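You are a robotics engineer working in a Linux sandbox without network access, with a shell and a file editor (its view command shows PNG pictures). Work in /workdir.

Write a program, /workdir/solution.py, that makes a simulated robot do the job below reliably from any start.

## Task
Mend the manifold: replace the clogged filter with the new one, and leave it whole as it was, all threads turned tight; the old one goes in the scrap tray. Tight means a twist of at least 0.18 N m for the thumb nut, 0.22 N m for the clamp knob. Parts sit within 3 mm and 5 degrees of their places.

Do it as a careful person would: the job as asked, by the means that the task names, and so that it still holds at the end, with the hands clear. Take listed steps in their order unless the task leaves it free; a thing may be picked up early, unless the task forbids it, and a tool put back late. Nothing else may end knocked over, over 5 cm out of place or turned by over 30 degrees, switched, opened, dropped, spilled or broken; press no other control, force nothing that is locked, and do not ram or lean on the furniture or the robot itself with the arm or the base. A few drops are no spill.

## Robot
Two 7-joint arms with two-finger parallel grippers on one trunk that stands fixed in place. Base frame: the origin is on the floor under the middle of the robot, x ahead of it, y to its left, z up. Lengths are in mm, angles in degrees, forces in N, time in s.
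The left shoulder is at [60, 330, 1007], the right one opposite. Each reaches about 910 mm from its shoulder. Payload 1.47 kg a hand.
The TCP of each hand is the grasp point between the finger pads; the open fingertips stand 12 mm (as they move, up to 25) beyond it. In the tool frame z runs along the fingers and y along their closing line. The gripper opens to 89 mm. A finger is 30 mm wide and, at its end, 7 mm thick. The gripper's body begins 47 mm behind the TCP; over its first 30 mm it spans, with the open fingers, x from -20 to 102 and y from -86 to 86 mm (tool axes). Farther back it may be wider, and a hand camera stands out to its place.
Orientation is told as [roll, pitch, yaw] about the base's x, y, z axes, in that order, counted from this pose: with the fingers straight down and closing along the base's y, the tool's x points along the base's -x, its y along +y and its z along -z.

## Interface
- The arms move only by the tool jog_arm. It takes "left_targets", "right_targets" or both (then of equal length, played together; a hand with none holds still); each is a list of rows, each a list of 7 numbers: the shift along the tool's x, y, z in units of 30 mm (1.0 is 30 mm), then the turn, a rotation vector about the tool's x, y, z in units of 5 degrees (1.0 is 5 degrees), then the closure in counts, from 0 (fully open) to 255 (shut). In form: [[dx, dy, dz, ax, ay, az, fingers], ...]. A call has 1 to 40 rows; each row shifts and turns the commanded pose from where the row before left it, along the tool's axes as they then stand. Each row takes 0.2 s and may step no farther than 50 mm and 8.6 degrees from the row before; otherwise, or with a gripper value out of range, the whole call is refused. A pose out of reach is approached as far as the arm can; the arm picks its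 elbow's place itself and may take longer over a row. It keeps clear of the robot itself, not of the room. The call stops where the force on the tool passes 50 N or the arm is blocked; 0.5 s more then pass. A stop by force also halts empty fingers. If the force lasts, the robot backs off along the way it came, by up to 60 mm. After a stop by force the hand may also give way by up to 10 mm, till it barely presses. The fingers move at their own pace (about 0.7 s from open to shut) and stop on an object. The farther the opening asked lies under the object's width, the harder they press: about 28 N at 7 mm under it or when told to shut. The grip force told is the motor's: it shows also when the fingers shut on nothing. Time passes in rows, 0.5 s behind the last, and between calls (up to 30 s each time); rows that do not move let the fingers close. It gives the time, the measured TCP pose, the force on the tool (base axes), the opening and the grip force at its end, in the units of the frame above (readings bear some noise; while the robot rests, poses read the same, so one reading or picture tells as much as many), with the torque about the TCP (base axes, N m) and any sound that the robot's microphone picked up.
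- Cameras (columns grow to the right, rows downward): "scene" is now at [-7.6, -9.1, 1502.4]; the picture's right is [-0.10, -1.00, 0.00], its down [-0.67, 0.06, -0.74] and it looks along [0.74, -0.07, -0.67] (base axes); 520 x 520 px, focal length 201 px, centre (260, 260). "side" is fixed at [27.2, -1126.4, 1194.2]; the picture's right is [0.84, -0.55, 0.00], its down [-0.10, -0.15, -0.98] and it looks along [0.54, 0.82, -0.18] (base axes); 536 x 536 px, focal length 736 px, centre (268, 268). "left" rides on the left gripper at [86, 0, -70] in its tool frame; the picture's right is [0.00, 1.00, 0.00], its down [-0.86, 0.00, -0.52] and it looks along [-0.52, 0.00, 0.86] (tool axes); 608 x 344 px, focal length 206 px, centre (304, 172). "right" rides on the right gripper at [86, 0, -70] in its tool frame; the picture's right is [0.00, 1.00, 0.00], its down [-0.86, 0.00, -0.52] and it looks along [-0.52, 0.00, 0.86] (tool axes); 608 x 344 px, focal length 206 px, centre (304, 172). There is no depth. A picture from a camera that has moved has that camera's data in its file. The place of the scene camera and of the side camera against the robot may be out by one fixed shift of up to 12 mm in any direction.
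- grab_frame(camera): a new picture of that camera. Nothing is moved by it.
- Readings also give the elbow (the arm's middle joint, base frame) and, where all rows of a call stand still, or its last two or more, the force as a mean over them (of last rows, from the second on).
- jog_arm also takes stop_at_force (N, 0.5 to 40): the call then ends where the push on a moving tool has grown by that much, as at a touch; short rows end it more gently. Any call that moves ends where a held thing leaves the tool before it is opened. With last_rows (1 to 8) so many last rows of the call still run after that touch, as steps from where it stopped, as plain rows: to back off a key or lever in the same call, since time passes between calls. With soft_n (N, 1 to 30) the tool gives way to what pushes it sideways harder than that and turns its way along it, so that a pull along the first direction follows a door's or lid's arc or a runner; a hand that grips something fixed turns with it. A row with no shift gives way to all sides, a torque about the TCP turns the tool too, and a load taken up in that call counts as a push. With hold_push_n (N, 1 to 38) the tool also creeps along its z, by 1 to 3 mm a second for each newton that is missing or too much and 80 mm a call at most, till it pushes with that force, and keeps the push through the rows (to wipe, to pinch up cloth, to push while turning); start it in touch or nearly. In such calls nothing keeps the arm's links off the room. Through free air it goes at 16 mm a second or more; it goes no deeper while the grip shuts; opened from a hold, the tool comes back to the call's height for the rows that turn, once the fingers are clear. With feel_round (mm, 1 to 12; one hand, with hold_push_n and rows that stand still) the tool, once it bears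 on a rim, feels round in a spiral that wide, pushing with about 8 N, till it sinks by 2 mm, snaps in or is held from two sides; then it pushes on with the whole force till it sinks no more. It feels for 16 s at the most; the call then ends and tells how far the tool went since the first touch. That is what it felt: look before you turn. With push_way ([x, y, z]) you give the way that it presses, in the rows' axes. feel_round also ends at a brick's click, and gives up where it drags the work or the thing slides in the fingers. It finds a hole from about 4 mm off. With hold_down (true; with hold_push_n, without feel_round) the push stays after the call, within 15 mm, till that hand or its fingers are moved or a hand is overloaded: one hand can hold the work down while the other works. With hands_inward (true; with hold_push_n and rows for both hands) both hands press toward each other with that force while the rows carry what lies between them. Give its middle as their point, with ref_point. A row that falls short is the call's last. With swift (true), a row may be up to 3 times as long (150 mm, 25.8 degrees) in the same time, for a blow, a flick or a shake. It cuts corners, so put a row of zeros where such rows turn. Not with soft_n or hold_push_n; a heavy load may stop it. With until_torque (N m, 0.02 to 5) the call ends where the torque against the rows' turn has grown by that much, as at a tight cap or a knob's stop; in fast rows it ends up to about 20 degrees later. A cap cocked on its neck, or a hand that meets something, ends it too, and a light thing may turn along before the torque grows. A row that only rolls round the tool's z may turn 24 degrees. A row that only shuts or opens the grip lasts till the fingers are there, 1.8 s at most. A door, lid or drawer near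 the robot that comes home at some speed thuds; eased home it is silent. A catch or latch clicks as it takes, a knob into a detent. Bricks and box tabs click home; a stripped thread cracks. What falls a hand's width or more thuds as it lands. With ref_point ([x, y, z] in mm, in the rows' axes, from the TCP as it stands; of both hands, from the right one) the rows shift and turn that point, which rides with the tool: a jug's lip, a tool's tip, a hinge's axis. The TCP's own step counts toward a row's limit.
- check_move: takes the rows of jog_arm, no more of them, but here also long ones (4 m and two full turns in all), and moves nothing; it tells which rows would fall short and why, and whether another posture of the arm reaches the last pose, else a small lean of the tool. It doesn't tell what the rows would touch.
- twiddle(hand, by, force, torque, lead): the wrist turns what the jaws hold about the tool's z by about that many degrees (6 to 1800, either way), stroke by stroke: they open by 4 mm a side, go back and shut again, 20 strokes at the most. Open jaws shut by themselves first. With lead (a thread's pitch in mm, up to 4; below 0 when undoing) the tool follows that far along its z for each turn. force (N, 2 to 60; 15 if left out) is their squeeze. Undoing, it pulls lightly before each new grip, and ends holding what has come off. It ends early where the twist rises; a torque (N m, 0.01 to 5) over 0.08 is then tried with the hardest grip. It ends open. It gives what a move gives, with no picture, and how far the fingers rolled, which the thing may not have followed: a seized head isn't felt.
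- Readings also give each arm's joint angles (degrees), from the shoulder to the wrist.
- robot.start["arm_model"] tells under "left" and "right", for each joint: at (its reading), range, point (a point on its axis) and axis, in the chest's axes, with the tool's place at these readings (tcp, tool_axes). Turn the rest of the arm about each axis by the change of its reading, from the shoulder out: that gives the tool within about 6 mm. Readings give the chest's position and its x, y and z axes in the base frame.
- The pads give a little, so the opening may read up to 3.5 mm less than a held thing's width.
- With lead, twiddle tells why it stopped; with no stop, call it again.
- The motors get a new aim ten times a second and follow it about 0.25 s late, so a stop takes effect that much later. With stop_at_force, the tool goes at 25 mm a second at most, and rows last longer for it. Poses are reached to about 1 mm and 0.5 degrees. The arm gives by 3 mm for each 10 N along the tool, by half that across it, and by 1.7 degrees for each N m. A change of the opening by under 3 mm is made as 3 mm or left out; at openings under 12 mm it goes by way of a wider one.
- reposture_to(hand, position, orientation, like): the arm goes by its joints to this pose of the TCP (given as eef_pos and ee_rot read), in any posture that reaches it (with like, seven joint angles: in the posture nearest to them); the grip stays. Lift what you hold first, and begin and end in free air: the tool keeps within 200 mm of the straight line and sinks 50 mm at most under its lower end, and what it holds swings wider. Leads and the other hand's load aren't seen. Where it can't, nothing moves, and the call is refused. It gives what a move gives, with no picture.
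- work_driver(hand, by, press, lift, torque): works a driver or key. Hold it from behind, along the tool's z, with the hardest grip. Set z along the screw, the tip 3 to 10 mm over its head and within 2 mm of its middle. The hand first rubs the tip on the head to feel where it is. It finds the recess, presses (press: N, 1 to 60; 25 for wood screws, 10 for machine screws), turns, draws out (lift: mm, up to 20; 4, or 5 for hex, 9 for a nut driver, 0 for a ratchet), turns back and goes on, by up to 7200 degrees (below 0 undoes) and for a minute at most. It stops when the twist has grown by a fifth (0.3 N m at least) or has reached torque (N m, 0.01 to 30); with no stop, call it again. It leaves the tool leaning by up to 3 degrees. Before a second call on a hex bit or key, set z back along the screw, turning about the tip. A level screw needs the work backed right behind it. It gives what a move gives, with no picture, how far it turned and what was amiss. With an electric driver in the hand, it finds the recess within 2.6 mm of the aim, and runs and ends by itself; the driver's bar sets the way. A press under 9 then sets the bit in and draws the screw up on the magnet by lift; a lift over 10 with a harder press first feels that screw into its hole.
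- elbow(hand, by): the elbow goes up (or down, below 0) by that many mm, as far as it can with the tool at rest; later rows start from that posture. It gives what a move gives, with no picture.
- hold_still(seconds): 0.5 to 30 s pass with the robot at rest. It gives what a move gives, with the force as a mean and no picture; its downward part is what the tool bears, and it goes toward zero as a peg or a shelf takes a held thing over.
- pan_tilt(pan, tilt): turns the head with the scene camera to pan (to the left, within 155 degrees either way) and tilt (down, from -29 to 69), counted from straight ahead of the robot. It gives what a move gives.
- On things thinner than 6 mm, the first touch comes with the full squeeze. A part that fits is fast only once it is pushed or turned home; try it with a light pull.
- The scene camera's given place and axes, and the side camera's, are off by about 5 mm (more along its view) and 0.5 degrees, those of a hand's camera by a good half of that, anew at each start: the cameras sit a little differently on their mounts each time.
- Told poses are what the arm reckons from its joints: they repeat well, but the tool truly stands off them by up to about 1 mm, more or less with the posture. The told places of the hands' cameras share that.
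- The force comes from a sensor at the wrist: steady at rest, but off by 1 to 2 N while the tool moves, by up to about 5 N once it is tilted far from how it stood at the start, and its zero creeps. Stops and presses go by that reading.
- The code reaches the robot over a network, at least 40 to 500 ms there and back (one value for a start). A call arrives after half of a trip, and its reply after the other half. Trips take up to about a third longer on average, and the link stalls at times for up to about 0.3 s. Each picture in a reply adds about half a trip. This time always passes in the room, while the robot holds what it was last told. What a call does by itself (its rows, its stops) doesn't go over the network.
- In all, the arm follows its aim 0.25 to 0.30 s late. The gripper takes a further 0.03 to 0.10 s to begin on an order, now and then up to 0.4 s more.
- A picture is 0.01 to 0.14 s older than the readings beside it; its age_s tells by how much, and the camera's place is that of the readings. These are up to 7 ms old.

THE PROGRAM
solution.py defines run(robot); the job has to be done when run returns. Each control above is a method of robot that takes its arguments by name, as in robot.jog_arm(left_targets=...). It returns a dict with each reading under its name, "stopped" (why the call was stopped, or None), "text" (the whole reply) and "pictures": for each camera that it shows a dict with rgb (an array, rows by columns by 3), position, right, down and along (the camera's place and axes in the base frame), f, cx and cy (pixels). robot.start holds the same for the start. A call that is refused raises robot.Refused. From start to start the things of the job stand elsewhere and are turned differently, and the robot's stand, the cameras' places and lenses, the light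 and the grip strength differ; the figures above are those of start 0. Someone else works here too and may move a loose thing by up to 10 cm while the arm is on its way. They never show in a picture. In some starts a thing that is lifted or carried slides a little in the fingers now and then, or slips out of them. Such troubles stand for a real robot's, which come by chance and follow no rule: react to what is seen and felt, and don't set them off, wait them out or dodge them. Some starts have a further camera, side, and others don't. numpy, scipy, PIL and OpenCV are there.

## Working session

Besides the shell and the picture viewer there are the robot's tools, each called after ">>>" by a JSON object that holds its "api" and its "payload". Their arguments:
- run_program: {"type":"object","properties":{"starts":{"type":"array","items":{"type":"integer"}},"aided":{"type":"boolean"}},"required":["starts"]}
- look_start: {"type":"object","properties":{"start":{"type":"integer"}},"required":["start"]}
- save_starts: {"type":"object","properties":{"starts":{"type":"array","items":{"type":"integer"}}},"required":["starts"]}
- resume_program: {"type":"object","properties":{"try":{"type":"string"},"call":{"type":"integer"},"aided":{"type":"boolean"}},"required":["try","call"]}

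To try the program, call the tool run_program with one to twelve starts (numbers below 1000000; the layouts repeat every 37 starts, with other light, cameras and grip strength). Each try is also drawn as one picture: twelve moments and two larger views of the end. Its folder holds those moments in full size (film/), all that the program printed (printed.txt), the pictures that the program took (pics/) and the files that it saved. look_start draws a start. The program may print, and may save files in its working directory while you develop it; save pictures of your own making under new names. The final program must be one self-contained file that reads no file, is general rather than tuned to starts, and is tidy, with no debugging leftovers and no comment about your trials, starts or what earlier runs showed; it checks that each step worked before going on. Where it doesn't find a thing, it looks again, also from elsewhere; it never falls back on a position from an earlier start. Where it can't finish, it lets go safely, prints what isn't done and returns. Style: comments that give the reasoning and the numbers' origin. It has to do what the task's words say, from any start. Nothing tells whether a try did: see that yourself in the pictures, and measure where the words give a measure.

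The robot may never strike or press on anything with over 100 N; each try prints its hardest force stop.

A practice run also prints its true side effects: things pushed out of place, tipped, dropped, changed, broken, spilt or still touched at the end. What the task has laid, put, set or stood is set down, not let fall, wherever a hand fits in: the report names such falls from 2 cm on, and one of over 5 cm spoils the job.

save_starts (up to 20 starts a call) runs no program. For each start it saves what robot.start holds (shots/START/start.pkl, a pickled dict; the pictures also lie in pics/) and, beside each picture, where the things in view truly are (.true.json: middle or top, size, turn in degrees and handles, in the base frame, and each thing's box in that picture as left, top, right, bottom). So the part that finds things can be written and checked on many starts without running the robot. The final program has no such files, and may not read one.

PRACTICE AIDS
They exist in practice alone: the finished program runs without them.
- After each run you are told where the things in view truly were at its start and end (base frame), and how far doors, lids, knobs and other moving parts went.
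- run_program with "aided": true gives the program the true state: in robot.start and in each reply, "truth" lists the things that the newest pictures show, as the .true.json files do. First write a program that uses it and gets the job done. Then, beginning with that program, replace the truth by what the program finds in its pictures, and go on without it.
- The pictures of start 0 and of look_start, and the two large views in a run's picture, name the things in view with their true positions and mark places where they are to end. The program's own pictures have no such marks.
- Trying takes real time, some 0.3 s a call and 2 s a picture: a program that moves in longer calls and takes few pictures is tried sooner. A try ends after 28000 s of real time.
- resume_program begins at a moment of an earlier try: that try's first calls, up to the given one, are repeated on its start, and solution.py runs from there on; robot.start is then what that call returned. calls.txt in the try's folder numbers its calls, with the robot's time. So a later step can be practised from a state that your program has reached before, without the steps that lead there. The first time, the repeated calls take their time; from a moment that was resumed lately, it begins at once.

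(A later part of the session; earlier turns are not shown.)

```bash
cd /workdir; ls; ls dev runs; cat dev/e2.py; cat dev/sheet.py; ls runs/011_start0 runs/011_start0/pics
```

```text
dev
pics
runs
shots
solution.py
start0
dev:
c.png
e1.py
e2.py
lib0.py
m.png
mont.py
sheet.py
tab.py

runs:
003_start0
004_start0
005_start0
006_start0
007_start0
008_start0
009_start0
010_start0
011_start0
011_start10
011_start14
011_start17
011_start19
011_start21
011_start34
011_start5
import numpy as np, cv2, pickle
from scipy.spatial.transform import Rotation as Rot
DOWN=np.diag([-1.,1.,-1.])
def attitude(yaw,lean=0.):
    return Rot.from_euler('yz',[lean,yaw],degrees=True).as_matrix()@DOWN
LOG=[]
class Hand:
    def __init__(s,robot,name):
        s.robot=robot; s.name=name; s.side=1 if name=='left' else -1
        s.shoulder=np.array([60,330.*s.side,1007]); s.closure=0; s.yaw=0.; s.lean=0.
        s.read(robot.start); s.aim_p,s.aim_R=s.p,s.R
    def read(s,r):
        s.last=r
        s.p=np.array(r[s.name+'_eef_pos'],float); s.R=Rot.from_euler('xyz',r[s.name+'_ee_rot'],degrees=True).as_matrix()@DOWN
    def az(s,p): return np.degrees(np.arctan2(p[1]-s.shoulder[1],p[0]-s.shoulder[0]))
    def go(s,p,yaw=None,lean=None,step=45):
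        p=np.array(p,float); yaw=s.yaw if yaw is None else yaw; lean=s.lean if lean is None else lean
        n=int(max(1,np.ceil(np.linalg.norm(p-s.aim_p)/step),np.ceil(np.hypot(yaw-s.yaw,lean-s.lean)/7.5)))
        rows=[]; p0=s.aim_p; a,Ra=s.aim_p,s.aim_R
        for i in range(1,n+1):
            t=i/n; b=p0+(p-p0)*t; Rb=attitude(s.yaw+(yaw-s.yaw)*t,s.lean+(lean-s.lean)*t)
            rows.append([*(Ra.T@(b-a)/30),*(Rot.from_matrix(Ra.T@Rb).as_rotvec(degrees=True)/5),s.closure]); a,Ra=b,Rb
        rows.append([0]*6+[s.closure])
        rows=[[float(x) for x in r] for r in rows]
        for i in range(0,len(rows),40):
            r=s.robot.jog_arm(**{s.name+'_targets':rows[i:i+40]}); s.read(r)
        s.aim_p,s.aim_R,s.yaw,s.lean=a,Ra,yaw,lean
        print(r['time_s'],s.name,np.round(p,1),round(yaw),round(lean),'err',np.round(s.p-p,1),np.round(Rot.from_matrix(s.R@Ra.T).as_rotvec(degrees=True),1),r[s.name+'_joint angles'],r['stopped'])
        if np.linalg.norm(s.p-p)>2.5: s.aim_p,s.aim_R=s.p,s.R
    def snap(s,tag):
        r=s.robot.grab_frame(camera=s.name)
        LOG.append(dict(tag=tag,hand=s.name,pic=r['pictures'][s.name],p=s.p,R=s.R,truth=r.get('truth'),J=s.last[s.name+'_joint angles']))
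def run(robot):
    H={n:Hand(robot,n) for n in ('left','right')}
    for h in H.values():
        h.closure=235
        h.go([500,280*h.side,1100],h.side*90)
        h.go([690,260*h.side,1070],h.side*180,31); h.snap('survey')
    k=[t for t in robot.start['truth'] if t['name']=='clamp knob'][0]['centre']
    m=min(H.values(),key=lambda h:np.hypot(*(h.shoulder-k)[:2]))
    o=[h for h in H.values() if h is not m][0]
    o.go([450,400*o.side,1050],o.side*180,0)
    az=m.az(k); c=np.array([k[0],k[1],0.]); u=np.array([np.cos(np.radians(az)),np.sin(np.radians(az)),0]); v=np.array([-u[1],u[0],0])
    m.closure=80
    m.go(c+[0,0,1000],az+m.side*180,25); m.snap('cal')
    m.go(c+[0,0,940],az+m.side*180,15); m.snap('cal')
    for th in (180,300,240,120,60):
        m.go(c+[0,0,935],az+m.side*th,0); m.snap('cal')
    m.go(c+[0,0,980]-40*u,az+m.side*60,0); m.snap('cal')
    m.go(c+[0,0,980]-40*u,az+m.side*180,0); m.snap('cal')
    m.go(c+[0,0,980]-40*u,az+m.side*300,0); m.snap('cal')
    m.go(c+[0,0,935],az+m.side*180,0); m.snap('cal')
    m.go(c+[0,0,915],az+m.side*180,0); m.snap('cal')
    m.go(c+[0,0,960],az+m.side*180,10)
    pickle.dump(LOG,open('log.pkl','wb'))
import cv2,numpy as np,sys
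# usage: sheet.py cols scale [crop x0,y0,x1,y1|-] files...
cols=int(sys.argv[1]); sc=float(sys.argv[2]); crop=sys.argv[3]; fs=sys.argv[4:]
ims=[]
for f in fs:
    im=cv2.imread(f)
    if crop!='-':
        x0,y0,x1,y1=map(int,crop.split(',')); im=im[y0:y1,x0:x1]
    im=cv2.resize(im,None,fx=sc,fy=sc,interpolation=cv2.INTER_CUBIC)
    cv2.putText(im,'/'.join(f.split('/')[-2:])[-34:],(3,14),0,0.45,(0,255,255),1)
    ims.append(im)
H=max(i.shape[0] for i in ims); W=max(i.shape[1] for i in ims)
ims=[cv2.copyMakeBorder(i,0,H-i.shape[0],0,W-i.shape[1],0) for i in ims]
while len(ims)%cols: ims.append(np.zeros_like(ims[0]))
cv2.imwrite('/workdir/dev/m.png',np.vstack([np.hstack(ims[i:i+cols]) for i in range(0,len(ims),cols)]))
runs/011_start0:
calls.txt
film
film.png
log.pkl
pics
printed.txt
solution.py

runs/011_start0/pics:
000_left.json
000_left.png
000_right.json
000_right.png
000_scene.json
000_scene.png
000_side.json
000_side.png
004_left.json
004_left.png
008_right.json
008_right.png
011_right.json
011_right.png
014_right.json
014_right.png
016_right.json
016_right.png
019_right.json
019_right.png
021_right.json
021_right.png
024_right.json
024_right.png
026_right.json
026_right.png
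028_right.json
028_right.png
031_right.json
031_right.png
033_right.json
033_right.png
036_right.json
036_right.png
038_right.json
038_right.png
```

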